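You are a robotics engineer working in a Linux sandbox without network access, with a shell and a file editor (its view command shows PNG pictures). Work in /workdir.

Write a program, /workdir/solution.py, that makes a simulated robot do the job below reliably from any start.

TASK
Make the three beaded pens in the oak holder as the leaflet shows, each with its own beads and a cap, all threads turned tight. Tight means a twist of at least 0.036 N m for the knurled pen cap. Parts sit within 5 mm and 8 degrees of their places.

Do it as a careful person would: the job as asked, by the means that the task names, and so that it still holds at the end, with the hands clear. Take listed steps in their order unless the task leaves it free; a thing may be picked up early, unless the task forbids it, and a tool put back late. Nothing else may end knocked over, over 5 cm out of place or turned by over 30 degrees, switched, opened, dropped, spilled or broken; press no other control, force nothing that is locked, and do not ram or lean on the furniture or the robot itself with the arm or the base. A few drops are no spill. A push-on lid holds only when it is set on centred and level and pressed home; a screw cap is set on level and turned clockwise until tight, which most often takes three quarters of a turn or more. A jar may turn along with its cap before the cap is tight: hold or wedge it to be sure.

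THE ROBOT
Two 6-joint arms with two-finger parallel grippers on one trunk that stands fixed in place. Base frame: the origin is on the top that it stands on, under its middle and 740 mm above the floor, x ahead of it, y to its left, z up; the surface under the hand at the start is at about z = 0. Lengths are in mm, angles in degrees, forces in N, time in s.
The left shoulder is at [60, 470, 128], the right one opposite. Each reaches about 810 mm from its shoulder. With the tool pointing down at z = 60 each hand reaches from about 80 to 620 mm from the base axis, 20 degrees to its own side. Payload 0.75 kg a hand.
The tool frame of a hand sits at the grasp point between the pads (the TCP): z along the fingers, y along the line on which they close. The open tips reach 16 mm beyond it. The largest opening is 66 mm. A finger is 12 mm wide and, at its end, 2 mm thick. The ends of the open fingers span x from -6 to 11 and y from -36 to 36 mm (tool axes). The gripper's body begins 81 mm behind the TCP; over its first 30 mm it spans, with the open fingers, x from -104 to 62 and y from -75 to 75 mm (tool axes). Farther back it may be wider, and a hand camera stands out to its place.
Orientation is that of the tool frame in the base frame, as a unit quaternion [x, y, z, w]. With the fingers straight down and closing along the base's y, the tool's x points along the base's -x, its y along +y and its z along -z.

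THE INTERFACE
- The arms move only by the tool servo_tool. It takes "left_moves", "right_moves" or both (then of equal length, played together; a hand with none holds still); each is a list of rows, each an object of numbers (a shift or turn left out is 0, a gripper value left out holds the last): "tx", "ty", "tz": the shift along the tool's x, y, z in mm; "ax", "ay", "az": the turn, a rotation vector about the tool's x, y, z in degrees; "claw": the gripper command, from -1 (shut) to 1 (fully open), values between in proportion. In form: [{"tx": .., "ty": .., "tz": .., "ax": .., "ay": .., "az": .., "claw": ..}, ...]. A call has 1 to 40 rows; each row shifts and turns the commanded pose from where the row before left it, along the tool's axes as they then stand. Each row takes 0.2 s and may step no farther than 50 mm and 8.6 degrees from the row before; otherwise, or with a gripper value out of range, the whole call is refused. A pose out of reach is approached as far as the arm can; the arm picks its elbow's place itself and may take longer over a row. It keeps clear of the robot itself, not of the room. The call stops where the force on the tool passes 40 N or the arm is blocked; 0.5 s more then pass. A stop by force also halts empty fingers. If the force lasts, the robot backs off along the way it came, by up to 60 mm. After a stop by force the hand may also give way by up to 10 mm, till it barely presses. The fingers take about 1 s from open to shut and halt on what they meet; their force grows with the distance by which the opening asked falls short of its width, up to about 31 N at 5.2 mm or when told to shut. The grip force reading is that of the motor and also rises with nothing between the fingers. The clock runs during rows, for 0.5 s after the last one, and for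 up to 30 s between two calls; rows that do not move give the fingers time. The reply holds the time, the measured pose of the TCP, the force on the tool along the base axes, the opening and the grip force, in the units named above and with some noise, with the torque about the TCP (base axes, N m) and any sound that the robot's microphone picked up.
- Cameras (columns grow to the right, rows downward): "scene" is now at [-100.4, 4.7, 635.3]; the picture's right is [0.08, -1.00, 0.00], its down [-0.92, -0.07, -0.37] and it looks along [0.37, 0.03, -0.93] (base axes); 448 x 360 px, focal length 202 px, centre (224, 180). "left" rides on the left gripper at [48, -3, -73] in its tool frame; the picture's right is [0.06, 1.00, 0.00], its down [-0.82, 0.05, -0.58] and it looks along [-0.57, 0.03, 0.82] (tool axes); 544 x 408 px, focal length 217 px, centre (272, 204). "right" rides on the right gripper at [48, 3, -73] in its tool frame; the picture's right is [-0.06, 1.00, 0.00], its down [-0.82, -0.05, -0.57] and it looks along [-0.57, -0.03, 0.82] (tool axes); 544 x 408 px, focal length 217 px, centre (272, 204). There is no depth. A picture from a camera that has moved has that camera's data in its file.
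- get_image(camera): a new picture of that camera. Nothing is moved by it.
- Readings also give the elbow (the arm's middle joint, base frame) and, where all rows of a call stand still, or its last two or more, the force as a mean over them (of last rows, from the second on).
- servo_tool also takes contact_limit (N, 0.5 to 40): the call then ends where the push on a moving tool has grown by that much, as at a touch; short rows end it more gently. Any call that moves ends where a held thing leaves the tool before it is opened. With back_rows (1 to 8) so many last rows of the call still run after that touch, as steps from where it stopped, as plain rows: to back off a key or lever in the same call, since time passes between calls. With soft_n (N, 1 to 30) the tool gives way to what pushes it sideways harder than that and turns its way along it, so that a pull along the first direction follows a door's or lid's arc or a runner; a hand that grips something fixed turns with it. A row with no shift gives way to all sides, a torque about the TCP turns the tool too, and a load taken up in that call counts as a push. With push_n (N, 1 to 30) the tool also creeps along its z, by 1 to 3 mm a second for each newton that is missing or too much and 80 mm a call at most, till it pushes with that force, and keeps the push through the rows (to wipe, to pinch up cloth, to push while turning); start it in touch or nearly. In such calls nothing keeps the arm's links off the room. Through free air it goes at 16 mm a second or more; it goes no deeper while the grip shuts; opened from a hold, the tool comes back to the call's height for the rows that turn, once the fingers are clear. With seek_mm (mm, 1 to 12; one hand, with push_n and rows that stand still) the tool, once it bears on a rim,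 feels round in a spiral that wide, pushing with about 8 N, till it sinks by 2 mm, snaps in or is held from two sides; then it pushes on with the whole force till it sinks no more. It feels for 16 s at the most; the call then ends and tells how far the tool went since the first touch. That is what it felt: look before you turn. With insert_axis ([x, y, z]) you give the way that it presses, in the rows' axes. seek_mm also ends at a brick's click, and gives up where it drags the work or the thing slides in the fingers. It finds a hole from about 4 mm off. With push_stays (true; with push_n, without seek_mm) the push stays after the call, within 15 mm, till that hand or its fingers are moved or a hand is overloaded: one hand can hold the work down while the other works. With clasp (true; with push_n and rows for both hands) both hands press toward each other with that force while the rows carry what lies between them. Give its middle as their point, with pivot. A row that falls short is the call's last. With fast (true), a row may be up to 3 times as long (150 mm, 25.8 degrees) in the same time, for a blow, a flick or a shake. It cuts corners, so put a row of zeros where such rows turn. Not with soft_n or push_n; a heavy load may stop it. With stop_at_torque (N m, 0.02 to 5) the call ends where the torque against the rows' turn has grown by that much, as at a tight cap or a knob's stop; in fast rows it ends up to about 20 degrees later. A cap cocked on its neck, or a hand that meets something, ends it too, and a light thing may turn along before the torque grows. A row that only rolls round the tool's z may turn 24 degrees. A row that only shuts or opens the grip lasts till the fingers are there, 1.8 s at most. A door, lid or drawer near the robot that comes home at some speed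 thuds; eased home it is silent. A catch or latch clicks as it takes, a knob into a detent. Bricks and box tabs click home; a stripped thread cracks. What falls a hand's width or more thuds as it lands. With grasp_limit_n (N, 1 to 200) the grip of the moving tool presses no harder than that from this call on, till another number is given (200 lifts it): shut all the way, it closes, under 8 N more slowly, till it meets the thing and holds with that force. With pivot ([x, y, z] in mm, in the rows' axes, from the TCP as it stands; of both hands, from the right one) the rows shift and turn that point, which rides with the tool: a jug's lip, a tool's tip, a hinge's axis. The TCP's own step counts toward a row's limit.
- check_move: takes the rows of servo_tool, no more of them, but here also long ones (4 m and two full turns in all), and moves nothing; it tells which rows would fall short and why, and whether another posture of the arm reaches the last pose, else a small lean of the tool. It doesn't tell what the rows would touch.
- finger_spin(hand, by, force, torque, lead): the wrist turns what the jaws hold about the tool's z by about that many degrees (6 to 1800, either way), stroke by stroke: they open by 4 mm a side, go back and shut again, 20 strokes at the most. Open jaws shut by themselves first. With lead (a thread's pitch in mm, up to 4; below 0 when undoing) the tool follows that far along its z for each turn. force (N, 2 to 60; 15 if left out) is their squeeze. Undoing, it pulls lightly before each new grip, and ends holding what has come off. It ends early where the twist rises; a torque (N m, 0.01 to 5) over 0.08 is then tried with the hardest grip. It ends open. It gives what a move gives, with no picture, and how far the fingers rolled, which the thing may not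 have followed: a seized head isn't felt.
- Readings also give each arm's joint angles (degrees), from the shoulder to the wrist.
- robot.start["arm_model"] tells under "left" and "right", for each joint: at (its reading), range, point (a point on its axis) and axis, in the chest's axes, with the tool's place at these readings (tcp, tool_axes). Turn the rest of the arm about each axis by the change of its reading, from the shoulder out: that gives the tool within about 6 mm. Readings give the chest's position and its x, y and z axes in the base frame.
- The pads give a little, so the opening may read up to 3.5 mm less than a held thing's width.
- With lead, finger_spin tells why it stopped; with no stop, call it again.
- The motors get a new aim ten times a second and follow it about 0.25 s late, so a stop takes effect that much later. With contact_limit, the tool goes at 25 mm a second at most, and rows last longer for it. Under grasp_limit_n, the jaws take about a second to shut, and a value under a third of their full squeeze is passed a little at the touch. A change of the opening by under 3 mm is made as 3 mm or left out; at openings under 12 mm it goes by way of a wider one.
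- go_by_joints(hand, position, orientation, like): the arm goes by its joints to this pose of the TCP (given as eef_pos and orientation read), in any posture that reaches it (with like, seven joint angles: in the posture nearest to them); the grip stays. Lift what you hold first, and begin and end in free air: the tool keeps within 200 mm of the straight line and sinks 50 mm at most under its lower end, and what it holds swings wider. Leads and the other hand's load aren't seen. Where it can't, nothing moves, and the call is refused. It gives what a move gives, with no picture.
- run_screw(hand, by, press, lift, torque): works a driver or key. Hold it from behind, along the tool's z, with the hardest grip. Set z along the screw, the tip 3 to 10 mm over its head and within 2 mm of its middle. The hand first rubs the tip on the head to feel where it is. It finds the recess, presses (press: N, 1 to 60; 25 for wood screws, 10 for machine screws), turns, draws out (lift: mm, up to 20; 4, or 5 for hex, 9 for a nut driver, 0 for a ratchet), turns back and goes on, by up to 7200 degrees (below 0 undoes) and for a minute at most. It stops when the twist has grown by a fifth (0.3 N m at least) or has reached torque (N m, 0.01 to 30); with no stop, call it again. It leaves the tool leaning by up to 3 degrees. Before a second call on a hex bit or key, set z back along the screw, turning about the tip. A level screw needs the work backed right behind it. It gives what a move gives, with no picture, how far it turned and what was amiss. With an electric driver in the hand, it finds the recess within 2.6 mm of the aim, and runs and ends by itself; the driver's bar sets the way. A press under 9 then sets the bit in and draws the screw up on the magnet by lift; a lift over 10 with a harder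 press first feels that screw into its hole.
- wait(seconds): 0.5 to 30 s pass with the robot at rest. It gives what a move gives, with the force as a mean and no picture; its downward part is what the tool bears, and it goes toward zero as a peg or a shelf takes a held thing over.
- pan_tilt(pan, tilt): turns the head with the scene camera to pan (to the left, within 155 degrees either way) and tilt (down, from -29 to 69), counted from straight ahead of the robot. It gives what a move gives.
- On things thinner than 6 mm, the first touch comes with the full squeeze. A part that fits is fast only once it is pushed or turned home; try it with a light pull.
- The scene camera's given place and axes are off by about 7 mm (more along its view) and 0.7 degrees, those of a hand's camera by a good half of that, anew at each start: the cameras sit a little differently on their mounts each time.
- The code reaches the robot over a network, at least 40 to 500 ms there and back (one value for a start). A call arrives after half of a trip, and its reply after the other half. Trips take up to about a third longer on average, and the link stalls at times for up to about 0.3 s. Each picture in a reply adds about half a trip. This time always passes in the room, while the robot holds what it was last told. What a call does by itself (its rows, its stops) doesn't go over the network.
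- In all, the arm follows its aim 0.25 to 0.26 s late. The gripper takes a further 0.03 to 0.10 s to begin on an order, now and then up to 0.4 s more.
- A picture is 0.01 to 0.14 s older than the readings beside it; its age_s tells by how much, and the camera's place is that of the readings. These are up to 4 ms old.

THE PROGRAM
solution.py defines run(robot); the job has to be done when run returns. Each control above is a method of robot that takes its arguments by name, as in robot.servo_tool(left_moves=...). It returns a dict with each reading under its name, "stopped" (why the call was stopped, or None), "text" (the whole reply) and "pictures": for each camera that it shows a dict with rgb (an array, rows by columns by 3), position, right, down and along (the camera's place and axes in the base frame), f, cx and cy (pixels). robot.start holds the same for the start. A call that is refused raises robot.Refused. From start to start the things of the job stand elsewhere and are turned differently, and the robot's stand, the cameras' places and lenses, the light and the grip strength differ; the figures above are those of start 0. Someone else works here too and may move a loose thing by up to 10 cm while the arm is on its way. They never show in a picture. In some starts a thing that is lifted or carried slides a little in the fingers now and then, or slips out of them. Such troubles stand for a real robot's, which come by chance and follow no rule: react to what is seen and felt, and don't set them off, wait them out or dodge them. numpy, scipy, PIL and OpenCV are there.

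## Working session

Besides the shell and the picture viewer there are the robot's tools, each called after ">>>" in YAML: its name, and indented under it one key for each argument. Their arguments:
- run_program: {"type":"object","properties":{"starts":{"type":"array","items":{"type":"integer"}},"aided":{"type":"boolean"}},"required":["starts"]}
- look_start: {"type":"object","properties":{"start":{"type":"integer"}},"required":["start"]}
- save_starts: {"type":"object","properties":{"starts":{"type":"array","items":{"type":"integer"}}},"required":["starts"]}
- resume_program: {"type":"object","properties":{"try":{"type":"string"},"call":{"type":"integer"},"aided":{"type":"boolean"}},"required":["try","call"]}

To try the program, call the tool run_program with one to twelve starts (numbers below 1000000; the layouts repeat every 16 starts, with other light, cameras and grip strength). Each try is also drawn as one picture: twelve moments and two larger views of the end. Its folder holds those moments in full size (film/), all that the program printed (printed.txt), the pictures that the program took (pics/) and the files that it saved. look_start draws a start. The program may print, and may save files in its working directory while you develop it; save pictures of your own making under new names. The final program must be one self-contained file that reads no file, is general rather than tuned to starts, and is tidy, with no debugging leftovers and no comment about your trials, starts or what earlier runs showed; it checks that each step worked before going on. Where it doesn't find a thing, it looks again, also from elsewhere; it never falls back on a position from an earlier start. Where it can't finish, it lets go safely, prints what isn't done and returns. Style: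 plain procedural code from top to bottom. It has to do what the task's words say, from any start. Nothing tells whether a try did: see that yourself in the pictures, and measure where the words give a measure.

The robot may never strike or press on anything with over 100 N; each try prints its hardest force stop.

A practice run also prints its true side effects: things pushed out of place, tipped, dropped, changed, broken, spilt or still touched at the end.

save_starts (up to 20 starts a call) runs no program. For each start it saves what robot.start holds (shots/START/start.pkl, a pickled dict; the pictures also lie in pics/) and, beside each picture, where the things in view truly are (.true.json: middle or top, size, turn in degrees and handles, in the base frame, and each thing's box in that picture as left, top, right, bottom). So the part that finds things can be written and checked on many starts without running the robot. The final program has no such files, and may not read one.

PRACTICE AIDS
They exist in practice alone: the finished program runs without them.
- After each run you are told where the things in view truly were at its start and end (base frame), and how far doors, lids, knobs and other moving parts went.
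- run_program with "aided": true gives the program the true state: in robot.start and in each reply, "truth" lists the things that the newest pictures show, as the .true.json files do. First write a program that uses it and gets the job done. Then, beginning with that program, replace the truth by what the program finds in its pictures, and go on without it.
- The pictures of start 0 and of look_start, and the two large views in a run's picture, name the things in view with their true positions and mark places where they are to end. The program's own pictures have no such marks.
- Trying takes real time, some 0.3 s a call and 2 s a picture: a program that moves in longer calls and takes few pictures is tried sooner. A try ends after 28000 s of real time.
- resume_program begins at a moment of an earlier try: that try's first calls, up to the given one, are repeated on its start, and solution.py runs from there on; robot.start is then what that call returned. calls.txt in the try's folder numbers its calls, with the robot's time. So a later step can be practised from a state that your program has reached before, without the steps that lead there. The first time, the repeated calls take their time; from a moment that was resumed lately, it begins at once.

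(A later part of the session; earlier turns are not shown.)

```bash
cd /workdir && cat v.py && wc -l src/*.py && cat src/f_pick.py
```

```text
import sys
from dev import *
import argparse
a=argparse.ArgumentParser(); a.add_argument('run'); a.add_argument('-t',nargs='*'); a.add_argument('-H'); a.add_argument('-c',type=int,default=3); a.add_argument('-s',type=float,default=1); a.add_argument('-k',type=int,nargs=4); a.add_argument('-i',type=int,nargs='*'); a.add_argument('-g',type=float,default=1.); a.add_argument('-n',type=int,nargs=2)
a=a.parse_args()
P=[(i,e) for i,e in enumerate(pics(a.run)) if (not a.t or any(e['tag'].startswith(t) for t in a.t)) and (not a.H or e['h']==a.H) and (not a.i or i in a.i)]
if a.n: P=P[a.n[0]:a.n[1]]
ims=[]
for i,e in P:
    im=bgr(e,a.g)
    if e['h']!='scene': im=im[::-1,::-1].copy()
    if a.k: im=im[a.k[1]:a.k[3],a.k[0]:a.k[2]]
    im=cv2.resize(im,None,fx=a.s,fy=a.s,interpolation=cv2.INTER_CUBIC)
    cv2.putText(im,f"{i} {e['h'][0]} {e['tag']}",(2,12),0,.45,(0,255,255)); ims.append(im)
mont(ims,'tmp/m.png',a.c)
  289 src/a_arm.py
  127 src/b_room.py
  396 src/c_see.py
  202 src/d_parts.py
   44 src/dev_log.py
  141 src/e_survey.py
  220 src/f_pick.py
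  109 src/g_pens.py
  143 src/h_thread.py
  134 src/i_caps.py
   44 src/j_run.py
 1849 total
# ---------------------------------------------------------------- taking and putting down

# What the opening reads with a proper hold of each shape.
WIDTHS = dict(round=(14.5, 19), cube=(13, 17.5), faceted=(14, 21), cap=(11, 14.4), pen=(7.3, 11.7), rough=(9, 24))
# Directions all over the upper half of a sphere.
ENDS = np.array([rot_z(yaw) @ rot_y(tilt)[:, 2] for tilt in range(0, 91, 5) for yaw in np.arange(0, 360, 300 / (tilt + .5))])


def spot_at(lean, height, side=0., ahead=0.):
    """Where a thing is in the tool's frame before the hand has come down to it."""
    return HELD + grip_axes(0, lean).T @ [ahead, side, -height]


def least_lean(hand, target, leans):
    """The first of some leans with which the hand gets a little beyond a target."""
    beyond = target + 20 * level(outward(hand, target))
    for lean in leans:
        if sum(leeway(viewpoint(hand, beyond, grip_axes(yaw, lean), HELD)) > 4 for yaw in YAWS) > 2:
            break
    return lean


def rise(hand, height, width=None):
    """Go straight up by a height."""
    drive(hand, upward(hand, read_joints(hand), pose(hand)[0][2] + height), width)


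def check_grip(hand, shape):
    """Make sure by the fingers' opening that they hold a thing of this shape."""
    if not WIDTHS[shape][0] < opening(hand) < WIDTHS[shape][1]:
        raise Trouble('the %s hand has no proper hold of its part' % hand)


def grasp(hand, centre, axes, shape, height):
    """Come down from just above a thing, shut the fingers on it and lift it by a height."""
    goal = viewpoint(hand, centre, axes, HELD)
    try:
        arrive(hand, goal, viewpoint(hand, centre + 20 * UP, axes, HELD) - goal, 1)
        set_jaws(hand, 0)
        out('grip', shape, opening(hand), 'height', pose(hand)[0][2] - true_pose(hand, goal)[0][2])  #DEV
        check_grip(hand, shape)
    except Trouble:
        let_go(hand, height)
        raise
    STATE[hand].update(up=pose(hand)[1].T @ UP, origin=(centre, axes, height))
    rise(hand, height)
    check_grip(hand, shape)


def let_go(hand, height):
    """Open the fingers and go up."""
    set_jaws(hand, 32)
    STATE[hand].update(load=np.zeros((0, 3)), origin=None)
    rise(hand, height)


def put_down(hand, centre, axes, height):
    """Lower the held thing from a height to a place, and let go of it."""
    above, goal = (viewpoint(hand, centre + gap * UP, axes, HELD) for gap in (height, 1))
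    travel(hand, above)
    arrive(hand, goal, above - goal, 3)
    let_go(hand, height)


def put_back(hand):
    """Put what a hand holds back where it was taken, and leave the hand open."""
    if STATE[hand]['origin'] and opening(hand) > 5:
        carefully(rise, hand, 30)
        carefully(put_down, hand, *STATE[hand]['origin'])
    if STATE[hand]['origin'] or opening(hand) < 25:
        let_go(hand, 30)


def lying_hole(hand, part, views):
    """The direction of the hole of a bead that shows none from above, from pictures taken aslant."""
    shape, first = SHAPES[part['kind']], heading(part['axes'][:, 1])
    spot, ends = spot_at(-25, 28), ENDS
    if shape != 'round':
        ends = np.array([level(first + yaw) for yaw in ((0, 90) if shape == 'cube' else range(0, 180, 5))])
    for facing in (first, first + 90):
        options = [(abs(wrap(2 * (yaw - facing))) / 6 + abs(lean + 25) / 2, grip_axes(yaw, lean))
                   for yaw in YAWS for lean in (-25, -15, -5)]
        axes = carefully(choose, hand, part['centre'], [spot], options, 66)
        if axes is not None:
            views = views + [look_at(hand, part['centre'], axes, spot, 66)]
    part = fit_part(views, part['kind'], part['centre'], 2, part['centre'][2] + np.arange(-4, 5, 2))
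    return part, *find_hole(views[-2:], part['centre'], ends)


def examine(hand, kind, near):
    """A close look at what may be a part: its pose with the direction that is to point up, or None."""
    choices = [[spot_at(LEAN, height, side) for side in (-apart, apart, 0)]
               for height, apart in ((32, 30), (32, 12), (75, 12))]
    options = [(abs(lean - LEAN), grip_axes(yaw, lean)) for yaw in YAWS for lean in (LEAN, 38, 10, -10)]
    tag('top ' + kind)  #DEV
    views, heights = look_around(hand, near, choices, options, 66), near[2] + np.array([-4, 0, 4])
    part = fit_cap(views, near, heights) if kind == 'cap' else fit_part(views, kind, near, 9, heights)
    up, contrast = find_hole(views, part['centre'], ENDS[ENDS[:, 2] > .5])
    out('examine', kind, part['centre'], 'clear', part['clear'], 'colour', part['colour'], up, contrast, part['axes'][:, 2], err(kind, part['centre']))  #DEV
    if not fits(part):
        return None
    if kind in LOOK_ALIKE and fit_part(views, LOOK_ALIKE[kind], near, 9, heights)['score'] > part['score'] + .05:
        return None
    turns = [part['axes']]
    if kind == 'cap':
        up = part['axes'][:, 2]
    elif contrast > .3 and up[2] > (.94 if SHAPES[kind] == 'round' else .8):
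        up, turns = UP, upright(kind)
    elif contrast < .3:
        tag('side ' + kind)  #DEV
        part, up, contrast = lying_hole(hand, part, views)
        turns = [part['axes']]
        out('lying', part['centre'], part['clear'], up, contrast, err(kind, part['centre']))  #DEV
        if contrast < .15 and kind not in HUES and part['clear'] < .8:
            return None
    height, name = floor(part['centre'])
    out('   on', name, part['centre'][2] - height - 8)  #DEV
    return dict(fit_part(views, kind, part['centre'], 2, [height + 8], turns), up=up, floor=name, view=views[-1],
                sure=kind == 'cap' or contrast > .15)


def crowding(part, yaw):
    """How much of the ground that the fingers sweep is taken by a board's pins."""
    swept = grid(np.arange(-7, 8), np.r_[-19:-11, 12:20], [-5]) @ rot_z(yaw).T + part['centre']
    pins = ramp(cv2.morphologyEx(part['view']['image'].max(2), cv2.MORPH_TOPHAT, np.ones((7, 7))), .1, .25)
    return min(sample(pins, project(part['view'], swept)).mean() * 100, 8)


def grip_yaws(part):
    """The yaws of the hand with which the fingers get a good hold of a part."""
    shape, first = SHAPES[part['kind']], heading(part['axes'][:, 1])
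    if shape in ('faceted', 'cap') and part['up'][2] < .5:
        return heading(part['up']) + np.arange(0, 360, 90 if shape == 'faceted' else 180)
    return first + np.arange(0, 360, dict(cube=90, faceted=60).get(shape, 10))


def pick(hand, part, grips, rough=False):
    """Take a part with the best of some (drawback, yaw, lean) grips, and return that grip. A rough one needs less room."""
    centre = part['centre']
    unnote_parts(centre, 14)
    tried = np.array(failures(centre))
    options = [(drawback + crowding(part, yaw) + 8 * (np.abs(wrap(2 * (yaw - tried))) < 40).sum(), grip_axes(yaw, lean))
               for drawback, yaw, lean in grips]
    oversize = [name for name in STATE['blocks'] if 'clutter' in name or 'shoulder' in name]
    axes = choose(hand, centre, [HELD, HELD + [-8, 0, 25]], options, 32, [part['floor']] + oversize * rough)
    grip = next(grip for grip, option in zip(grips, options) if option[1] is axes)
    STATE['failed'].append((centre, grip[1]))
    tag('hover ' + part['kind'])  #DEV
    view = look_at(hand, centre, axes, spot_at(grip[2], 25), 32)
    again = fit_part([view], part['kind'], centre, 3, [centre[2]], [part['axes']])
    out('hover', again['centre'] - centre, again['clear'], again['colour'], 'grip', np.array(grip))  #DEV
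    if again['colour'] < .5:
        raise Trouble('the %s part is no longer there' % part['kind'])
    grasp(hand, again['centre'], axes, 'rough' if rough else SHAPES[part['kind']], 30)
    STATE['failed'] = [(place, yaw) for place, yaw in STATE['failed'] if norm(place - centre) > 20]
    STATE[hand]['load'] = HELD + CORNERS['cube']
    return grip


def set_aside(hand, lean):
    """Put the held part down on the felt, where there is room all round. Returns that place."""
    place = free_place(hand)
    put_down(hand, place, choose(hand, place, [HELD, spot_at(lean, 30)], any_yaw(lean), 32, BOARDS), 30)
    return place


def stand_up(hand, part):
    """Take a lying part across its axis, and put it down with the hand tipped over. Returns its new place."""
    up = part['up']
    tilt = np.degrees(np.arccos(up[2]))
    swings = {heading(-up): tilt, heading(up): 180 - tilt if tilt > 80 and part['kind'] != 'cap' else -tilt}
    after = {(yaw, lean): np.clip(lean - swing, -44, 38)
             for yaw, swing in swings.items() for lean in (38, 29, 10, -10, -30, -42)}
    rest = {(yaw, lean): abs(lean - after[yaw, lean] - swings[yaw]) for yaw, lean in after}
    _, yaw, lean = pick(hand, part, [(rest[grip] / 3 + abs(grip[1] - LEAN) / 10, *grip) for grip in rest if rest[grip] < 18])
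    return set_aside(hand, after[yaw, lean])


def move_aside(hand, part):
    """Bring a part, in whatever grip there is room for, to where the hand has more room. Returns its new place."""
    good = grip_yaws(part)
    grips = [(np.abs(wrap(yaw - good)).min() / 3 + abs(lean - 10) / 10, yaw, lean)
             for yaw in good[0] + np.arange(0, 360, 7.5) for lean in (38, 29, 10, -10, -30)]
    return set_aside(hand, pick(hand, part, grips, rough=True)[2])


def take_upright(hand, part, lean):
    """Take a part if it stands and there is room for that. Else put it so that it can be taken. Returns its last place."""
    if part['sure'] and len(failures(part['centre'])) < 2:
        try:
            if part['up'][2] < .99:
                return stand_up(hand, part)
            pick(hand, part, [(0, yaw, lean) for yaw in grip_yaws(part)])
            return part['centre']
        except NoWay:
            out('no way:', __import__('sys').exc_info()[1])  #DEV
            if STATE[hand]['origin']:
                raise
    return move_aside(hand, part)


def fetch(kind, target):
    """Take a bead or cap upright, in a grip with which it can be brought to a target. Returns the hand."""
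    while STATE['parts'][kind]:
        near = STATE['parts'][kind].pop(0)
        hand = use(nearer(near))
        for _ in range(8):
            part = carefully(examine, hand, kind, near)
            if part is None:
                break
            place = carefully(take_upright, hand, part, least_lean(hand, target, (LEAN, 36, 42)))
            if place is None:
                put_back(hand)
            elif STATE[hand]['origin']:
                return hand
            else:
                near = place
    raise Trouble('no %s part was found' % kind)
```

```bash
cd /workdir && sed -n 150,260p runs/045_start70/out.txt; echo ------; grep -n -B12 -A25 "TROUBLE" runs/045_start118/out.txt | head -150
```

```text
 666.1 grip faceted 16.2 height 0.06
 678.5    rod terms [0.62 0.77 0.24]
 678.5 top bead [ 0.9 -0.6 98. ] 0.89 1.0 rod [  0.9  -0.3 142.3] 1.63 ('err', array([ 0.78, -0.07, 68.3 ]), 0)
 678.5    in hand -1.1 1.93
 690.4 arrive 6 [ 0.31 -0.38 -0.26]
 691.6    dip 8 8.95 [ 1.28 -0.44 -8.95]
 692.8    dip 12 13.05 [  1.16  -0.57 -13.05]
 694.1    dip 16 18.15 [  1.14  -1.09 -18.15]
 694.1 peck red yaw 31.15 lean 29.24 centre 138.97
 694.1      truth [('teal pen blank', [370.0, -7.0, 74.0], 11.0, 0)] ('err', array([ 1.76, -0.8 ,  0.97]), 178)
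 702.6 THREADED red 0.79 1.0 [  1.7  -0.7 114. ] ('err', array([ 0.58, -0.47,  0.  ]), 180)
 712.1 examine pink [ 464.25 -316.3    15.8 ] clear 0.48 colour 0.0 [-0.34  0.03  0.94] 0.08 [0. 0. 1.] ('err', array([27.18, 28.01, -0.2 ]), 180)
 728.2 examine pink [404.2 175.2  56.6] clear 0.45 colour 0.0 [-0.86 -0.13  0.5 ] 0.15 [0. 0. 1.] ('err', array([-32.87, 519.51,  40.6 ]), 180)
 728.2 TROUBLE in put_on no pink part was found
 734.5 THREADED pink 0.59 0.0 [  1.    1.8 114. ] ('err', array([-35.99, 393.5 ,  98.  ]), 180)
 808.6 find holder [ 0.18 -0.53 -0.05] 76.0
 808.6 board left 0.52 [341.25 231.25   8.  ] 0.5 [(array([346.11, 231.7 ,  23.  ]), -90.0)]
 808.6 board right 0.7 [ 345.   -286.25    8.  ] -1.5 [(array([346.11, 231.7 ,  23.  ]), -90.0)]
 808.6 found purple
 808.6    peaks [(0.64, 364.0, 555.0), (0.36, 305.0, 495.0), (0.31, 341.0, 500.0), (0.3, 396.0, 46.0), (0.28, 368.0, 516.0)]
 808.6 found pink
 808.6    peaks [(0.94, 436.0, -346.0), (0.44, 350.0, 538.0), (0.42, 340.0, -55.0), (0.4, 345.0, 558.0), (0.31, 324.0, 578.0)]
 808.6 found black
 808.6    peaks [(0.71, 461.0, -308.0), (0.43, 401.0, 132.0), (0.33, 111.0, -544.0), (0.32, 78.0, 405.0), (0.31, 104.0, 380.0)]
 808.6 found brown
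 808.6    peaks [(0.87, 376.0, -324.0), (0.84, 281.0, -328.0), (0.84, 342.0, -268.0), (0.4, 409.0, 22.0), (0.39, 352.0, -76.0)]
 808.6 found white
 808.6    peaks [(0.55, 174.0, 300.0), (0.47, 209.0, 348.0), (0.35, 239.0, 305.0), (0.33, 511.0, 9.0), (0.31, 318.0, -6.0)]
 808.6 found yellow
 808.6    peaks [(0.41, 370.0, 20.0), (0.4, 369.0, -32.0), (0.37, 244.0, 491.0), (0.28, 392.0, 505.0)]
 808.6 found blue
 808.6    peaks [(0.92, 384.0, -150.0)]
 808.6 found orange
 808.6    peaks [(0.86, 172.0, -265.0), (0.4, 251.0, 510.0), (0.32, 391.0, 530.0), (0.31, 326.0, 515.0)]
 808.6 found red
 808.6    peaks [(0.29, 240.0, 509.0), (0.29, 370.0, 42.0), (0.28, 350.0, 524.0)]
 808.6 found green
 808.6    peaks [(0.36, 402.0, 21.0)]
 808.6 found cap
 808.6    peaks [(0.58, 240.0, 304.0), (0.57, 174.0, 299.0), (0.52, 209.0, 348.0), (0.4, 414.0, 316.0), (0.39, 392.0, 318.0)]
 827.3 examine pink [ 435.35 -345.25   14.  ] clear 0.96 colour 1.0 [0. 0. 1.] 0.64 [0. 0. 1.] ('err', array([-1.72, -0.94, -2.  ]), 180)
 827.3    on right board -2.0
 829.2 hover [ 0.5 -0.3  0. ] 0.95 1.0 grip [  0.  335.8  29. ]
 831.6 arrive 1 [0.6  0.64 0.92]
 833.1 grip round 16.7 height -0.08
 845.8    rod terms [0.68 0.47 0.06]
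 845.8 top bead [ 1.5 -1.7 98. ] 0.83 0.96 rod [  1.9  -2.1 139.6] 1.2 ('err', array([ 1.11, -1.96, 65.6 ]), 1)
 845.8    in hand -0.9 2.0
 845.8    roll 0.93 -4.0
 855.9 arrive 5 [-0.53 -0.21 -1.68]
 857.2    dip 8 8.19 [-0.45 -0.35 -8.19]
 858.4    dip 12 13.9 [ -0.57  -0.96 -13.9 ]
 859.8    dip 16 18.19 [ -0.47  -0.19 -18.19]
 859.8 peck pink yaw 30.43 lean 28.84 centre 136.21
 859.8      truth [('purple pen blank', [400.0, 45.0, 74.0], -79.0, 1)] ('err', array([2.31, 0.09, 1.21]), 178)
 868.1 THREADED pink 0.86 1.0 [  1.8  -2.4 114. ] ('err', array([ 0.01, -1.26,  0.  ]), 179)
 878.8 examine orange [ 172.  -266.2    8.2] clear 0.94 colour 1.0 [0. 0. 1.] 0.59 [0. 0. 1.] ('err', array([-1.08,  0.09,  0.2 ]), 180)
 878.8    on table 0.2
 881.5 hover [ 0.4 -0.1  0. ] 0.87 0.83 grip [  0. 337.  29.]
 885.4 arrive 2 [ 0.21 -0.15 -0.02]
 886.9 grip faceted 16.0 height -0.51
 896.4    rod terms [0.52 0.66 0.08]
 896.4 top bead [  1.3   0.5 114. ] 1.13 1.0 rod [  0.6   0.7 142.6] 1.25 ('err', array([ 0.51, -0.05, 68.6 ]), 1)
 896.4    in hand -1.7 1.71
 904.5 arrive 4 [ 0.09  0.07 -0.31]
 905.7    dip 8 7.41 [ 0.77  0.6  -7.41]
 907.0    dip 12 12.41 [  0.84  -0.25 -12.41]
 908.2    dip 16 14.6 [  1.24   1.02 -14.6 ]
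 909.4    dip 20 19.81 [  1.52   0.66 -19.81]
 909.4 peck orange yaw -8.51 lean 28.84 centre 137.76
 909.4      truth [('pink pen blank', [342.0, -59.0, 74.0], 170.0, 1)] ('err', array([ 1.62, -0.97, -0.24]), 177)
 919.0 THREADED orange 0.88 1.0 [  1.4   0.3 130. ] ('err', array([ 0.31, -0.45,  0.  ]), 180)
 928.1 examine black [ 462.05 -307.     15.2 ] clear 0.88 colour 1.0 [-0.03  0.08  1.  ] 0.44 [0. 0. 1.] ('err', array([-2.02, -1.69, -0.8 ]), 180)
 928.1    on right board -0.8
 930.2 hover [0.2 0.1 0. ] 0.98 1.0 grip [  0.  357.6  29. ]
 934.1 arrive 2 [-0.73  0.01  0.27]
 935.6 grip round 16.7 height 0.65
 946.7    rod terms [0.66 0.84 0.25]
 946.7 top bead [  1.5  -0.1 114. ] 0.73 1.0 rod [  1.1   0.1 142.3] 1.75 ('err', array([ 1.16, -0.2 , 68.3 ]), 0)
 946.7    in hand 0.2 2.08
 946.7    roll 1.15 2.0
 956.7 arrive 5 [ 0.18 -0.12 -0.25]
 957.9    dip 8 8.64 [ 0.96  0.62 -8.64]
 959.1    dip 12 13.75 [  1.12  -1.11 -13.75]
 960.5    dip 16 17.95 [  1.11  -0.74 -17.95]
 960.5 peck black yaw 20.71 lean 29.34 centre 139.17
 960.5      truth [('teal pen blank', [371.0, -7.0, 74.0], 11.0, 1)] ('err', array([-0.02, -0.25,  2.17]), 175)
 968.8 THREADED black 1.07 0.9 [  0.9  -0.8 130. ] ('err', array([ 0.96, -1.1 ,  0.  ]), 180)
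 986.3 examine blue [ 384.45 -149.3     5.8 ] clear 0.95 colour 1.0 [-0.03  0.08  1.  ] 0.57 [0. 0. 1.] ('err', array([-1.63,  0.01, -2.2 ]), 0)
 986.3    on table -2.2
 990.3 hover [0.  0.3 0. ] 0.97 1.0 grip [  0.  415.2  29. ]
 992.4 arrive 1 [-0.61  0.26  0.68]
 993.9 grip cube 15.1 height -1.02
1004.0    rod terms [0.65 0.53 0.09]
1004.0 top bead [  1.6  -2.2 114. ] 0.78 1.0 rod [  1.5  -2.8 143.4] 1.27 ('err', array([ 0.71, -2.66, 69.4 ]), 1)
1004.0    in hand 1.8 1.73
1021.3 arrive 9 [-0.26 -0.33  0.38]
1022.6    dip 8 8.03 [ 0.53  0.15 -8.03]
1023.8    dip 12 10.53 [  0.85   0.61 -10.53]
1025.0    dip 16 17.62 [ -0.28  -0.06 -17.62]
1025.0 peck blue yaw 89.46 lean 28.76 centre 140.6
1025.0      truth [('purple pen blank', [399.0, 45.0, 74.0], -78.0, 2)] ('err', array([ 0.28, -1.7 , -0.4 ]), 2)
1045.4 THREADED blue 0.97 1.0 [  2.   -2.2 130. ] ('err', array([ 1.21, -1.06,  0.  ]), 2)
1051.7 cap [  4.   -4.5 146. ] 0.37 0.36 ('err', array([  99.88, -370.25,  130.  ]), 0)
1068.0    cap 0.11 0.05 1.85 1.67
1068.0 examine cap [242.3  305.25  18.  ] clear 1.0 colour 1.0 [0.17 0.   0.98] -0.04 [0. 0. 1.] ('err', array([-3.82, -2.45,  2.  ]), 0)
1068.0    on left board 2.0
1070.4 hover [0.2 0.  0. ] 1.15 1.0 grip [  0.  166.6  29. ]
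1072.5 arrive 1 [ 0.57 -0.24  0.78]
1073.9 grip cap 12.9 height 0.67
1090.5    rod terms [1.14 1.12 0.52]
------
118- 604.1 grip cube 15.1 height -0.68
119- 614.1    rod terms [0.54 0.98 0.33]
120- 614.1 top bead [ 0.   1.1 98. ] 0.97 1.0 rod [  0.4   0.2 142.2] 1.85 ('err', array([ 0.42, -0.31, 68.2 ]), 0)
121- 614.1    in hand -1.0 0.95
122- 633.7 arrive 10 [-0.15  0.35 -1.68]
123- 635.1    dip 8 9.68 [ 0.42 -0.04 -9.68]
124- 636.4    dip 12 12.34 [ -0.19   0.75 -12.34]
125- 637.7    dip 16 18.35 [  0.07  -0.71 -18.35]
126- 637.7 peck white yaw 1.14 lean 29.09 centre 138.73
127- 637.7      truth [('pink pen blank', [341.0, -59.0, 74.0], -123.0, 0)] ('err', array([ 1.37, -0.29,  0.73]), 2)
128- 646.2 THREADED white 1.2 1.0 [  0.2  -0.6 114. ] ('err', array([ 0.22, -0.11,  0.  ]), 0)
129- 658.5 examine red [ 192.8  -382.15    8.4 ] clear 0.86 colour 1.0 [0.57 0.51 0.64] 0.02 [1.   0.08 0.  ] ('err', array([-3.53,  1.98, -0.6 ]), 90)
130: 658.5 TROUBLE in choose the right hand has no way to [ 193. -382.    8.]
131: 658.5 TROUBLE in choose the right hand has no way to [ 193. -382.    8.]
132- 658.5 lying [ 192.8  -382.15    8.4 ] 0.86 [-0.08  1.    0.  ] 0.0 ('err', array([-3.53,  1.98, -0.6 ]), 90)
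133- 658.5    on table 0.4
134- 664.8 hover [ 0.1 -0.2  0. ] 1.04 1.0 grip [  1.9 184.6  29. ]
135- 667.0 arrive 1 [ 0.95 -0.25  0.02]
136- 668.5 grip rough 18.5 height -0.27
137- 674.3 arrive 1 [-0.95  0.91  1.29]
138- 682.4 examine red [ 278.2 -242.7   17.6] clear 1.04 colour 1.0 [-0.52 -0.69  0.5 ] -0.01 [-0.94  0.35  0.  ] ('err', array([-1.94,  0.72,  0.6 ]), 90)
139- 692.7 lying [ 278.3 -242.7   16.4] 1.0 [ 0.94 -0.35  0.  ] 0.57 ('err', array([-1.84,  0.72, -0.6 ]), 90)
140- 692.7    on right board 0.4
141- 698.5 hover [ 0.1 -0.1  0. ] 0.95 1.0 grip [  3.57 -20.6   38.  ]
142- 700.7 arrive 1 [ 0.23  0.89 -0.2 ]
143- 702.2 grip faceted 18.7 height -0.5
144- 709.5    text: heard: thud
145- 715.2 arrive 3 [ 0.94 -3.66 -1.48]
146- 715.2 no way: the right hand does not get to its place
147: 715.2 TROUBLE in take_upright the right hand does not get to its place
148- 724.3 arrive 1 [0.54 1.23 1.16]
149- 733.7 examine red [ 277.5 -243.1   16. ] clear 0.98 colour 1.0 [-0.68 -0.54  0.5 ] 0.01 [-0.94  0.34  0.  ] ('err', array([-2.64,  0.32, -1.  ]), 90)
150- 743.9 lying [ 277.5 -242.9   15.8] 0.99 [ 0.97 -0.26  0.  ] 0.56 ('err', array([-2.64,  0.52, -1.2 ]), 90)
151- 743.9    on right board -0.2
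152- 749.6 hover [0.2 0.3 0. ] 0.94 1.0 grip [  3.57 -15.    38.  ]
153- 755.7 arrive 3 [-0.63  0.54 -0.62]
154- 757.2 grip faceted 18.5 height -0.72
155- 766.4 arrive 1 [-0.37  1.43  1.37]
156- 778.2 examine red [ 281.4 -244.1   16. ] clear 1.07 colour 1.0 [0. 0. 1.] 0.68 [0. 0. 1.] ('err', array([-1.75,  1.29,  0.  ]), 0)
157- 778.2    on right board 0.0
158- 780.6 hover [-0.1 -0.3  0. ] 1.1 1.0 grip [  0.  312.4  29. ]
159- 784.7 arrive 2 [-0.8   0.24 -1.15]
160- 786.2 grip faceted 16.2 height -1.15
161- 804.3    rod terms [0.73 0.81 0.18]
162- 804.3 top bead [-0.3  0.  98. ] 0.88 1.0 rod [  0.5  -0.3 143. ] 1.72 ('err', array([ 0.66, -0.35, 69.  ]), 0)
163- 804.3    in hand 0.1 1.77
164- 818.4 arrive 7 [ 0.04 -0.4  -0.55]
165- 819.7    dip 8 7.25 [ 0.14  0.08 -7.25]
166- 821.0    dip 12 12.16 [  0.22  -0.43 -12.16]
167- 822.3    dip 16 18.65 [ -0.1   -0.62 -18.65]
168- 822.3 peck red yaw 99.28 lean 29.17 centre 139.19
169- 822.3      truth [('teal pen blank', [370.0, -7.0, 74.0], -70.0, 1)] ('err', array([ 0.36, -0.27,  2.19]), 3)
170- 843.0 THREADED red 0.84 1.0 [  1.1   0.  114. ] ('err', array([ 1.27, -1.05,  0.  ]), 0)
171- 852.6 examine pink [ 443.65 -316.65   15.2 ] clear 0.37 colour 0.54 [ 0.12 -0.86  0.5 ] 0.25 [0. 0. 1.] ('err', array([ 5.9 , -1.57, -0.8 ]), 0)
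172- 870.0 examine pink [404.05 167.35  51.8 ] clear 0.42 colour 0.0 [0.46 0.62 0.64] 0.1 [0. 0. 1.] ('err', array([-33.7 , 482.43,  35.8 ]), 0)
173: 870.0 TROUBLE in put_on no pink part was found
174- 876.7 THREADED pink 0.6 0.0 [  2.    3.2 114. ] ('err', array([-37.78, 365.27,  98.  ]), 0)
175- 952.6 find holder [-0.25 -0.05 -0.01] 75.0
176- 952.6 board left 0.66 [341.25 231.25   8.  ] 0.5 []
177- 952.6 board right 0.68 [ 320.  -277.5    8. ] 4.0 []
178- 952.6 found purple
179- 952.6    peaks [(0.45, 366.0, 556.0), (0.39, 345.0, 500.0), (0.31, 396.0, 49.0)]
180- 952.6 found pink
181- 952.6    peaks [(0.94, 435.0, -316.0), (0.66, 331.0, 579.0), (0.5, 356.0, 541.0), (0.42, 351.0, 560.0), (0.32, 338.0, -56.0)]
182- 952.6 found black
183- 952.6    peaks [(0.78, 439.0, -261.0), (0.35, 401.0, 132.0), (0.34, 104.0, 379.0), (0.31, 111.0, -549.0), (0.28, 74.0, 405.0)]
184- 952.6 found brown
185- 952.6    peaks [(0.86, 288.0, -314.0), (0.85, 394.0, -300.0), (0.85, 308.0, -230.0), (0.3, 262.0, 496.0)]
186- 952.6 found white
187- 952.6    peaks [(0.47, 208.0, 349.0), (0.43, 172.0, 304.0), (0.43, 241.0, 306.0), (0.38, 301.0, -70.0), (0.33, 414.0, 145.0)]
188- 952.6 found yellow
189- 952.6    peaks [(0.42, 369.0, -36.0), (0.41, 366.0, 14.0), (0.36, 245.0, 491.0), (0.29, 390.0, 505.0)]
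190- 952.6 found blue
191- 952.6    peaks [(0.91, 381.0, -149.0)]
192- 952.6 found orange
193- 952.6    peaks [(0.89, 171.0, -266.0), (0.38, 254.0, 509.0), (0.36, 332.0, 519.0), (0.36, 389.0, 528.0), (0.25, 306.0, 479.0)]
194- 952.6 found red
195- 952.6    peaks [(0.38, 242.0, 511.0), (0.36, 356.0, 528.0), (0.33, 368.0, -58.0), (0.31, 368.0, 36.0)]
196- 952.6 found green
197- 952.6    peaks [(0.32, 401.0, 19.0)]
198- 952.6 found cap
--
400-2204.4 cap [  0.6  -1.4 146. ] 0.88 1.0 ('err', array([-0.28, -1.95, -3.  ]), 0)
401-2224.5 arrive 6 [1.03 0.41 2.92]
402-2230.9 stroke 100 spot [ 1.28 -1.18 13.02] [ 1.74  0.16 11.91] 13.1 9.5 [] 0.09
403-2241.1 arrive 2 [-0.48 -0.67 -0.64]
404-2247.5 stroke 200 spot [ 2.27 -0.39  9.49] [3.47 0.   9.3 ] 13.1 9.5 [] 0.16
405-2262.1 arrive 4 [0.28 0.61 2.47]
406-2268.5 stroke 300 spot [ 0.93  0.31 12.89] [ 2.05  0.82 14.44] 13.1 9.5 [] 0.13
407-2276.8 arrive 1 [-0.55 -0.59  1.24]
408-2283.2 stroke 400 spot [ 1.32  0.62 11.17] [ 2.91  1.21 11.02] 13.0 9.5 [] 0.13
409-2299.5 arrive 5 [-0.05 -0.88  2.02]
410-2306.0 stroke 500 spot [ 2.31  0.3  12.85] [ 4.02  1.63 12.61] 12.8 9.5 [] 0.11
411-2318.3 arrive 3 [ 0.86  0.01 -1.2 ]
412:2330.0 TROUBLE in close_pen the left hand has no proper hold of its part
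413-2344.8 cap [  2.6  -0.5 146. ] 0.83 1.0 ('err', array([ 1.71, -0.05, -1.  ]), 1)
414-2429.2 find holder [0.36 0.61 0.05] 76.0
415-2429.2 board left 0.68 [341.25 231.25   8.  ] 0.0 []
416-2429.2 board right 0.7 [ 320.   -278.75    8.  ] 4.0 []
417-2429.2 found purple
418-2429.2    peaks [(0.38, 345.0, 504.0), (0.37, 339.0, -42.0), (0.36, 396.0, 48.0), (0.36, 352.0, 559.0), (0.31, 369.0, 564.0)]
419-2429.2 found pink
420-2429.2    peaks [(0.51, 330.0, 585.0), (0.37, 352.0, 546.0), (0.34, 400.0, 12.0), (0.31, 406.0, -26.0), (0.3, 338.0, -58.0)]
421-2429.2 found black
422-2429.2    peaks [(0.33, 102.0, -560.0), (0.32, 405.0, 131.0), (0.3, 104.0, 376.0), (0.29, 86.0, -561.0), (0.26, 115.0, -448.0)]
423-2429.2 found brown
424-2429.2    peaks [(0.86, 286.0, -314.0), (0.86, 308.0, -231.0), (0.84, 392.0, -301.0), (0.45, 378.0, -24.0), (0.37, 262.0, 500.0)]
425-2429.2 found white
426-2429.2    peaks [(0.41, 436.0, 59.0), (0.35, 335.0, -38.0), (0.33, 405.0, -78.0), (0.32, 510.0, -76.0), (0.31, 509.0, 10.0)]
427-2429.2 found yellow
428-2429.2    peaks [(0.33, 370.0, 21.0), (0.31, 244.0, 492.0), (0.31, 364.0, -39.0), (0.25, 394.0, 510.0)]
429-2429.2 found blue
430-2429.2    peaks [(0.39, 400.0, -5.0)]
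431-2429.2 found orange
432-2429.2    peaks [(0.35, 331.0, -20.0), (0.35, 390.0, 528.0), (0.32, 326.0, 514.0), (0.3, 254.0, 509.0), (0.28, 304.0, 479.0)]
433-2429.2 found red
434-2429.2    peaks [(0.43, 242.0, 510.0), (0.39, 370.0, 41.0), (0.33, 355.0, 534.0), (0.28, 386.0, -29.0)]
435-2429.2 found green
436-2429.2    peaks [(0.39, 398.0, 25.0)]
437-2429.2 found cap
```

```bash
cd /workdir && cat dev.py && cat src/dev_log.py && cat src/a_arm.py src/b_room.py
```

```text
import pickle, cv2, numpy as np, glob
from mont import mont
np.set_printoptions(precision=2,suppress=True,linewidth=220)
def load(run): return pickle.load(open(f'runs/{run}/log.pkl','rb'))
def rgb(e): return e['pic']['rgb'] if 'rgb' in e['pic'] else cv2.imdecode(np.frombuffer(e['png'],np.uint8),1)
def pics(run,tag=None,h=None): return [e for e in load(run) if e['kind']=='pic' and (tag is None or e['tag'].startswith(tag)) and (h is None or e['h']==h)]
def bgr(e,g=1.): return (255*(rgb(e)/255.)**g).astype(np.uint8)[...,::-1].copy()
def runs(n): return sorted([p.split('/')[1] for p in glob.glob(f'runs/{n:03d}_*/log.pkl')],key=lambda s:int(s.split('start')[1]))
def view_of(L,e,cal=True):
    """L = devlib module"""
    L.STATE['reply']=e['r']
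    if e['h']!='scene':
        L.STATE[e['h']]=dict(e['arm'])
        if 'eye_shift' in e['arm']: L.STATE[e['h']]['given']=np.r_[e['arm']['eye_shift'],L.MOUNT[e['h']][0]]
    v=L.as_view(e['h'],dict(e['pic'],rgb=rgb(e)))
    if e['h']=='scene': return dict(v,image=v['image']/L.whitest([v['image']]),free=L.unhidden(v))
    if not cal: return v
    v=L.placed(v)
    return dict(v,image=v['image']/L.STATE[e['h']]['white'],free=L.unhidden(v))
import pickle
np.set_printoptions(precision=2, suppress=True, linewidth=250)
LOG = []
def out(*a):
    print('%6.1f' % STATE['reply']['time_s'], *[round(float(x), 2) if isinstance(x, (float, np.floating)) else x for x in a], file=open('out.txt', 'a'))
def slim(r): return {k: v for k, v in r.items() if k not in ('pictures', 'truth', 'arm_model', 'text')}
def log_move(hand, aims, last):
    r = STATE['reply']
    if last: LOG.append(dict(kind='move', h=hand, aim=aims[-1], r=slim(r)))
    extra = [l for l in r['text'].split('\n') if not l.startswith(('time_s', 'left_', 'right_', 'chest', 'head')) and 'joints allow' not in l and not l.startswith(('hardest', 'stops so'))]
    if extra: out('   text:', ' | '.join(extra)[:300])
def log_drive(hand, path, way):
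    LOG[-1].update(path=np.array(path[-6:]), way=way, sag=STATE[hand]['sag'], q=read_joints(hand))
def log_pic(camera, reply):
    import sys, copy
    f = sys._getframe(2); names = []
    while f and len(names) < 4: names.append(f.f_code.co_name); f = f.f_back
    LOG.append(dict(kind='pic', h=camera, pic=reply['pictures'][camera], truth=reply.get('truth'), tag=STATE.get('tag', ''), by=[n for n in names if n != 'look'], r=slim(STATE['reply']),
                    arm=copy.deepcopy(STATE.get(camera)), holder=STATE.get('holder')))
    if reply.get('truth') is not None:
        STATE['truth'] = reply['truth']
def tag(t): STATE['tag'] = t
def truth(name):
    return [t for t in STATE.get('truth', []) if name in t['name']]
def tshow(name):
    return [(t['name'], t['centre'], t['yaw'], t['tilt']) for t in truth(name)]
def mine(p):
    if not STATE.get('truth'): return np.array(p, float)
    if 'H' not in STATE:
        STATE['H'] = [t for e in LOG if e['kind'] == 'pic' and e['tag'] == 'cal' for t in e['truth'] if 'holder' in t['name']][-1]; STATE['h0'] = STATE['holder']
    t = STATE['H']; h = STATE['h0']
    return np.r_[h[:2], 0] + rot_z(wrap(h[2] - t['yaw'])) @ (np.array(p) - [*t['centre'][:2], 0])
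def err(name, p):
    T = [t for t in STATE.get('truth') or [] if (t['name'].startswith(name) and (name.endswith('pen') or t['name'].endswith('bead'))) or (name == 'cap' and t['name'].endswith('cap'))]
    if not T: return '-'
    t = min(T, key=lambda t: norm(mine(t['centre']) - p))
    return 'err', p - mine(t['centre']), t['tilt']
def save():
    for e in LOG:
        if e['kind'] == 'pic' and 'rgb' in e['pic']:
            e['pic'] = dict(e['pic']); e['png'] = cv2.imencode('.png', e['pic'].pop('rgb'))[1].tobytes()
    pickle.dump(LOG, open('log.pkl', 'wb'))


"""Make the three beaded pens of the leaflet.

Both hand cameras are first calibrated on the oak holder, and the table is surveyed. Then the leaflet's steps follow: the pens
go into the holder, the beads go on layer by layer, and one hand turns each cap tight while the other holds the pen. Every
step is checked by a look, and done again after a new survey if it has failed. Lengths are in mm, angles in degrees.
"""

import cv2
import numpy as np
from scipy import ndimage
from scipy.optimize import least_squares
from scipy.spatial.transform import Rotation

# The leaflet's pens from left to right, seen from the holder's red stripe, each with its beads from the bottom up.
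DESIGN = dict(pink=('purple', 'white', 'orange'), teal=('yellow', 'red', 'black'), purple=('green', 'pink', 'blue'))


# ---------------------------------------------------------------- geometry

UP = np.array([0., 0, 1])
YAWS = np.arange(0, 360, 10)


class Trouble(Exception):
    """A step did not work."""


class NoWay(Trouble):
    """The hand has no room for a step."""


def carefully(step, *arguments):
    """Do a step. Where it fails, say so and return None."""
    try:
        return step(*arguments)
    except Trouble as trouble:
        print(trouble)
        out('TROUBLE in', step.__name__, trouble)  #DEV


def turn(vector):
    return Rotation.from_rotvec(vector, degrees=True).as_matrix()


def turn_of(matrix):
    return Rotation.from_matrix(matrix).as_rotvec(degrees=True)


def rot_x(angle):
    c, s = np.cos(np.radians(angle)), np.sin(np.radians(angle))
    return np.array([[1, 0, 0], [0, c, -s], [0, s, c]])


def rot_y(angle):
    c, s = np.cos(np.radians(angle)), np.sin(np.radians(angle))
    return np.array([[c, 0, s], [0, 1, 0], [-s, 0, c]])


def rot_z(angle):
    c, s = np.cos(np.radians(angle)), np.sin(np.radians(angle))
    return np.array([[c, -s, 0], [s, c, 0], [0, 0, 1]])


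def level(angle):
    """The level unit vector with this heading."""
    return rot_z(angle)[:, 0]


def norm(v):
    return np.linalg.norm(v, axis=-1)


def unit(v):
    return v / np.maximum(norm(v), 1e-9)[..., None]


def heading(v):
    return np.degrees(np.arctan2(v[1], v[0]))


def wrap(angle):
    return (angle + 180) % 360 - 180


def grid(*ranges):
    """All combinations of the given values, one to a row."""
    return np.stack(np.meshgrid(*ranges, indexing='ij'), -1).reshape(-1, len(ranges)).astype(float)


def grip_axes(yaw, lean=0., roll=0.):
    """Fingers down, the camera's side towards the heading yaw, the tips leaning that way, and all rolled to the side."""
    return rot_z(yaw) @ rot_x(roll) @ rot_y(-lean) @ np.diag([1., -1, -1])


# ---------------------------------------------------------------- the arms

HANDS = ('left', 'right')
SIDE = {'left': 1, 'right': -1}
SHOULDER = {hand: np.array([60., 470 * SIDE[hand], 128]) for hand in HANDS}
LOWEST = np.array([-150., -95, 24, -160, 15, -166])
HIGHEST = np.array([150., 75, 165, 160, 120, 166])
FRICTION = np.array([.26, .57, .42, .15, .16, .3])  # degrees by which a moving joint trails its aim
LEAST_RUN_UP = np.array([.7, -1.6, -1.2, 0, 0, 0])  # degrees that surely get the arm's joints moving
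STATE = {}


def outward(hand, place):
    return heading(place[:2] - SHOULDER[hand][:2])


def forward(hand, q):
    """Pose of the tool at the joint angles q."""
    s = -SIDE[hand]
    axes = rot_z(s * q[0]) @ rot_y(q[1])
    place = SHOULDER[hand] + axes @ [60, 0, 300]
    axes = axes @ rot_y(q[2])
    place = place + axes[:, 2] * 300
    axes = axes @ rot_z(s * q[3]) @ rot_y(q[4]) @ rot_z(s * q[5])
    return place + axes[:, 2] * 200, axes


def inverse(hand, place, axes):
    """Joint angles for a pose of the tool; beyond reach, those of the stretched arm."""
    s = -SIDE[hand]
    wrist = place - axes[:, 2] * 200 - SHOULDER[hand]
    span, upper, bend = norm(wrist), np.hypot(60, 300), heading([300, 60])
    elbow = np.degrees(np.arccos(np.clip((span ** 2 - upper ** 2 - 300 ** 2) / (600 * upper), -1, 1)))
    lift = np.degrees(np.arccos(np.clip((span ** 2 + upper ** 2 - 300 ** 2) / (2 * upper * span), -1, 1)))
    q1, q2 = heading([wrist[2], norm(wrist[:2])]) - lift - bend, elbow + bend
    m = (rot_z(heading(wrist)) @ rot_y(q1 + q2)).T @ axes
    q3, q4, q5 = heading(m[:, 2]), np.degrees(np.arccos(np.clip(m[2, 2], -1, 1))), heading([-m[2, 0], m[2, 1]])
    return np.array([s * heading(wrist), q1, q2, s * q3, q4, s * q5])


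def joints_for(hand, place, axes):
    """The joint readings at which the tool truly has this pose."""
    return inverse(hand, place - STATE[hand]['shift'], axes) - STATE[hand]['zero']


def true_pose(hand, q):
    place, axes = forward(hand, q + STATE[hand]['zero'])
    return place + STATE[hand]['shift'], axes


def leeway(q):
    """Degrees left to the nearest joint limit, or until the elbow stands out too far to the side."""
    elbow = -306 * np.sin(np.radians(q[1] + 11)) * np.sin(np.radians(q[0]))
    return min((q - LOWEST).min(), (HIGHEST - q).min(), (55 - elbow) / 5)


def read_pose(hand):
    reply = STATE['reply']
    return np.array(reply[hand + '_eef_pos'], float), Rotation.from_quat(reply[hand + '_orientation']).as_matrix()


def read_joints(hand):
    return inverse(hand, *read_pose(hand))


def pose(hand):
    return true_pose(hand, read_joints(hand))


def opening(hand):
    return STATE['reply'][hand + '_opening']


def order(control, **arguments):
    """Call one of the robot's controls, and keep its reply."""
    try:
        STATE['reply'] = getattr(STATE['robot'], control)(**arguments)
    except STATE['robot'].Refused as refusal:
        raise Trouble('%s was refused: %s' % (control, refusal))
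    return STATE['reply']


def reset_aim(hand, aim):
    """Give the arm a known aim, from which later rows count."""
    place, axes = forward(hand, aim)
    order('go_by_joints', hand=hand, position=place.tolist(), orientation=Rotation.from_matrix(axes).as_quat().tolist(),
          like=list(STATE['reply'][hand + '_joint angles']))
    STATE[hand]['aim'] = aim


def follow(hand, aims, width=None):
    """Send the arm's aim along a list of joint angles. The robot takes rows in tenths, so they are added up as such."""
    rows, (place, axes) = [], forward(hand, STATE[hand]['aim'])
    for next_place, next_axes in (forward(hand, q) for q in aims):
        for parts in range(int(max(norm(next_place - place) / 48, norm(turn_of(axes.T @ next_axes)) / 8.3)) + 1, 0, -1):
            step = (np.r_[axes.T @ (next_place - place), turn_of(axes.T @ next_axes)] / parts).round(1)
            rows.append(dict(zip(('tx', 'ty', 'tz', 'ax', 'ay', 'az'), step.tolist())))
            place, axes = place + axes @ step[:3], axes @ turn(step[3:])
    if width is not None:
        rows[0]['claw'] = float(np.clip(width / 33 - 1, -1, 1))
    for first in range(0, len(rows), 40):
        reply = order('servo_tool', **{hand + '_moves': rows[first:first + 40]})
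        log_move(hand, aims, first + 40 >= len(rows))  #DEV
        if reply['stopped'] or 'out of reach' in reply['text']:
            STATE[hand]['aim'] = read_joints(hand)
            reset_aim(hand, read_joints(hand) + sag(hand, read_joints(hand)))
            raise Trouble('the %s arm was stopped: %s' % (hand, reply['stopped'] or 'out of reach'))
    STATE[hand]['aim'] = inverse(hand, place, axes)


def sag(hand, q):
    """By how much the aim has to lead the joints to carry the arm's weight."""
    return STATE[hand]['sag'] - [0, np.sin(np.radians(q[1] + 11)), 0, 0, 0, 0]


def drive(hand, path, width=None):
    """Move the joints along a path. The aim leads them by what weight and friction take."""
    aims, way, last = [], np.zeros(6), read_joints(hand)
    for q in path:
        way, last = np.clip(way + (q - last) / .2, -1, 1), q
        aims.append(q + sag(hand, q) + FRICTION * way)
    follow(hand, aims, width)
    log_drive(hand, path, way)  #DEV


def set_jaws(hand, width):
    """Open or shut the fingers with the arm at rest."""
    drive(hand, [read_joints(hand)] * 4, width)


def arrive(hand, goal, run_up, tolerance, rounds=1):
    """Come to joint angles precisely: always by the same run-up, the aim leading by what the joints mostly trailed."""
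    run_up = np.where(np.abs(run_up) < np.abs(LEAST_RUN_UP), LEAST_RUN_UP, run_up)
    trail = FRICTION * np.clip(run_up / .4, -1, 1)
    aim, leads, held_up = goal + sag(hand, goal) - trail, [], 0
    for count in range(1, 17):
        top = aim + run_up + trail
        back = STATE[hand]['aim'] if leads else top
        follow(hand, [(back + top) / 2, top, top] + [top + (aim - top) * t for t in (.35, .7, 1)])
        leads.append(aim - read_joints(hand))
        aim, miss = goal + np.median(leads[-8:], 0), pose(hand)[0] - true_pose(hand, goal)[0]
        held_up = held_up + 1 if miss[2] > 3.5 else 0
        close = norm(miss[:2]) < tolerance * (1 + count / 10) and abs(miss[2]) < min(1 + count / 2, 3)
        if close and count >= rounds or held_up > 4:
            break
    out('arrive', count, miss)  #DEV
    if norm(miss) > 3.5:
        raise NoWay('the %s hand does not get to its place' % hand)
    return aim


def straight(hand, start, end, step):
    """Joint angles along the straight way of the tool between two sets of joint angles."""
    (p0, r0), (p1, r1) = forward(hand, start), forward(hand, end)
    swing = turn_of(r0.T @ r1)
    count = int(max(norm(p1 - p0) / step, norm(swing) / 7)) + 1
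    return [inverse(hand, p0 + (p1 - p0) * t, r0 @ turn(swing * t)) for t in np.arange(1, count + 1) / count]


def by_joints(hand, start, end, bow=0):
    """Joint angles along the way on which all joints turn evenly, with a soft start and end. The waist may bow out on it."""
    def at(t):
        return start + (end - start) * t - [bow * np.sin(np.pi * t), 0, 0, 0, 0, 0]
    poses = [forward(hand, at(t)) for t in np.linspace(0, 1, 9)]
    pace = max(max(norm(b[0] - a[0]) / 28, norm(turn_of(a[1].T @ b[1])) / 5.6) for a, b in zip(poses, poses[1:]))
    return [at(t - np.sin(2 * np.pi * t) / (5 * np.pi)) for t in np.linspace(0, 1, int(8 * pace) + 3)[1:]]


def upward(hand, q, height):
    """Joint angles from q up to a height: straight, or where the joints don't allow that, by one joint alone."""
    path = [q]
    for _ in range(25):
        place, axes = true_pose(hand, path[-1])
        step = min(20, height - place[2])
        if step < 1:
            break
        turned = np.degrees(step / max(norm(place[:2] - SHOULDER[hand][:2]), 300)) * np.eye(6)
        options = [joints_for(hand, place + step * UP, axes), path[-1] - turned[1], path[-1] - 2 * turned[2]]
        options = [q for q in options if leeway(q) > min(0, leeway(path[-1])) - .01 and np.abs(q - path[-1]).max() < 15]
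        path += options[:1]
    return path


def begin(robot):
    """Start from a known aim of both arms, with nothing measured yet."""
    STATE.update(robot=robot, reply=robot.start, blocks={}, parts={}, failed=[], done={}, busy=None,
                 strokes={colour: [] for colour in DESIGN}, chance=np.random.default_rng(0))
    for hand in HANDS:
        STATE[hand] = dict(zero=np.zeros(6), shift=np.zeros(3), sag=np.array([0, -.2, -.4, 0, -.2, 0]),
                           load=np.zeros((0, 3)), origin=None)
    for hand in HANDS:
        place, axes = read_pose(hand)
        reset_aim(hand, inverse(hand, place + 20 * UP, axes))


# ---------------------------------------------------------------- keeping clear

BODY = np.r_[grid(np.linspace(-30, 25, 4), np.linspace(-75, 75, 11), [-81, -111]),
             grid([45, 62], [-12, 12], [-74, -92]),
             grid([-55, -70, -86], [-30, -10, 10, 30], [-95]), grid([-104], [-30, -10, 10, 30], [-112, -131, -150]),
             grid([-80, -45, 35], [-35, 0, 35], [-140, -170]), grid([-45, 45], [-45, 0, 45], [-200])]
LEAFLET = 470  # it leans back from somewhere beyond this line
BOARDS = ('left board', 'right board')
FLOORS = BOARDS + ('pen block', 'holder')


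def outline(hand, width):
    """Points all over a hand and what it holds, in the tool's frame."""
    back, across, outer, side = grid([0, 8, 16, 26, 36, 48, 64, 80], [0, .5, 1], [0, 1], [-1, 1]).T
    x = -1 - .35 * back + across * (9.7 + .7 * back)
    y = width / 2 + outer * (2 + .4 * np.minimum(back, 50))
    return np.r_[np.c_[x, y * side, 16 - back], BODY, STATE[hand]['load']]


def block(name, place, top, radius=0., half=(0., 0.), yaw=0.):
    """Note an upright box with rounded corners as being in the way."""
    STATE['blocks'][name] = (place[0], place[1], np.radians(yaw), half[0], half[1], radius, top)


def note_hand(hand, q):
    """Note a hand as being in the way of the other one."""
    place, axes = true_pose(hand, q)
    for k, point in enumerate(place + outline(hand, 10)[::2] @ axes.T):
        block(('hand', k), point, point[2], 10)


def unnote_hand():
    STATE['blocks'] = {name: box for name, box in STATE['blocks'].items() if name[0] != 'hand'}


def gaps(points, names):
    """The distance of each point from each of some noted boxes."""
    x, y, z = points.T[:, :, None]
    bx, by, yaw, length, breadth, radius, top = np.array([STATE['blocks'][name] for name in names]).T
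    along = np.abs((x - bx) * np.cos(yaw) + (y - by) * np.sin(yaw)) - length
    across = np.abs((y - by) * np.cos(yaw) - (x - bx) * np.sin(yaw)) - breadth
    beside = np.hypot(np.maximum(along, 0), np.maximum(across, 0)) + np.minimum(np.maximum(along, across), 0) - radius
    return np.maximum(beside, z - top)


def floor(place):
    """The height and the name of what a part at a place lies on."""
    floors = [(box[-1], name) for name, box in STATE['blocks'].items() if name in FLOORS and box[-1] < place[2] + 8]
    return max([(top, name) for top, name in floors if gaps(place[None] * [1, 1, 0], [name]).min() < 6] + [(0, 'table')])


def clearances(hand, path, width, spare=()):
    """How near the hand comes, on a path of joint angles, to each noted box, the table, the walls and the leaflet."""
    shape = outline(hand, width)
    points = np.array([place + shape @ axes.T for place, axes in (true_pose(hand, q) for q in path)])
    x, y, z = points.transpose(2, 0, 1)
    room = [z[:, shape[:, 2] < -25].min() - 8, 590 - np.abs(y).max(), (LEAFLET + z / 2 - x).min()]
    return np.r_[gaps(points.reshape(-1, 3), [name for name in STATE['blocks'] if name not in spare]).min(0), room]


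def travel(hand, goal, width=None, spare=()):
    """Go to the joint angles goal: up as far as need be, across, and down."""
    start, jaws = read_joints(hand), max(opening(hand), width or 0)
    wanted = np.minimum(clearances(hand, [start, goal], jaws, spare), 18) - 2
    far = norm(forward(hand, goal)[0] - forward(hand, start)[0]) > 60 or np.abs(goal - start).max() > 20
    routes = []
    for bow, height in grid([0, 12, 25, 40], [0, 60, 110, 180, 215, 250, 290]):
        up, down = upward(hand, start, height), upward(hand, goal, height)[::-1]
        across = by_joints(hand, up[-1], down[0], bow)
        lowest = min(true_pose(hand, q)[0][2] for q in across)
        route = up[1:] + across + down[1:]
        room = (clearances(hand, route, jaws, spare) - wanted).min()
        routes.append((min(room, lowest - 52 * far, 0), -len(routes), route))
        if routes[-1][0] == 0:
            break
    if max(routes)[0] < -3: out('tight route', hand, max(routes)[:2], forward(hand, start)[0], forward(hand, goal)[0])  #DEV
    drive(hand, max(routes)[2], width)
    if (np.abs(goal - read_joints(hand)) > [1, 2, 3, 2, 2, 2]).any():
        out('drift', hand, goal - read_joints(hand))  #DEV
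        reset_aim(hand, STATE[hand]['aim'])
    STATE[hand]['sag'] = STATE[hand]['sag'] + np.clip(goal - read_joints(hand), -.5, .5) / 3


def viewpoint(hand, target, axes, spot):
    """Joint angles at which the target is at a given spot of the tool's frame."""
    return joints_for(hand, target - axes @ spot, axes)


def any_yaw(lean, roll=0.):
    """Options of the hand's axes all round, with no drawback."""
    return [(0, grip_axes(yaw, lean, roll)) for yaw in YAWS]


def choose(hand, target, spots, options, width, spare=(), least=1):
    """Of (drawback, axes) options, the best axes with which the target can be at each of some spots of the tool's frame."""
    best, chosen, now = -np.inf, None, read_joints(hand)
    for drawback, axes in options:
        postures = [viewpoint(hand, target, axes, spot) for spot in spots]
        slack = min(map(leeway, postures))
        if slack > 2.5 and np.ptp(postures, axis=0).max() < 60:
            *gap, leaflet = clearances(hand, postures, width, spare)
            room = min(*gap, leaflet + max(0, target[0] + 25 - LEAFLET - target[2] / 2))
            score = min(room, 16) + min(leaflet, 0) / 3 + min(slack, 15) / 3 - np.abs(postures[0] - now).max() / 100
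            score += STATE['chance'].random() - drawback
            if room > least and score > best:
                best, chosen = score, axes
    if chosen is None:
        raise NoWay('the %s hand has no way to %s' % (hand, np.round(target)))
    return chosen


def park(hand, width=None):
    """Bring a hand out of the other's way, high in front of its shoulder."""
    travel(hand, joints_for(hand, SHOULDER[hand] + [270, -35 * SIDE[hand], 140], grip_axes(180)), width)
    if STATE['busy'] == hand:
        STATE['busy'] = None


def use(hand):
    """Make way for a hand, and rid its aim of any drift."""
    if STATE['busy'] not in (None, hand):
        park(STATE['busy'])
    carefully(reset_aim, hand, STATE[hand]['aim'])
    STATE['busy'] = hand
    return hand
```

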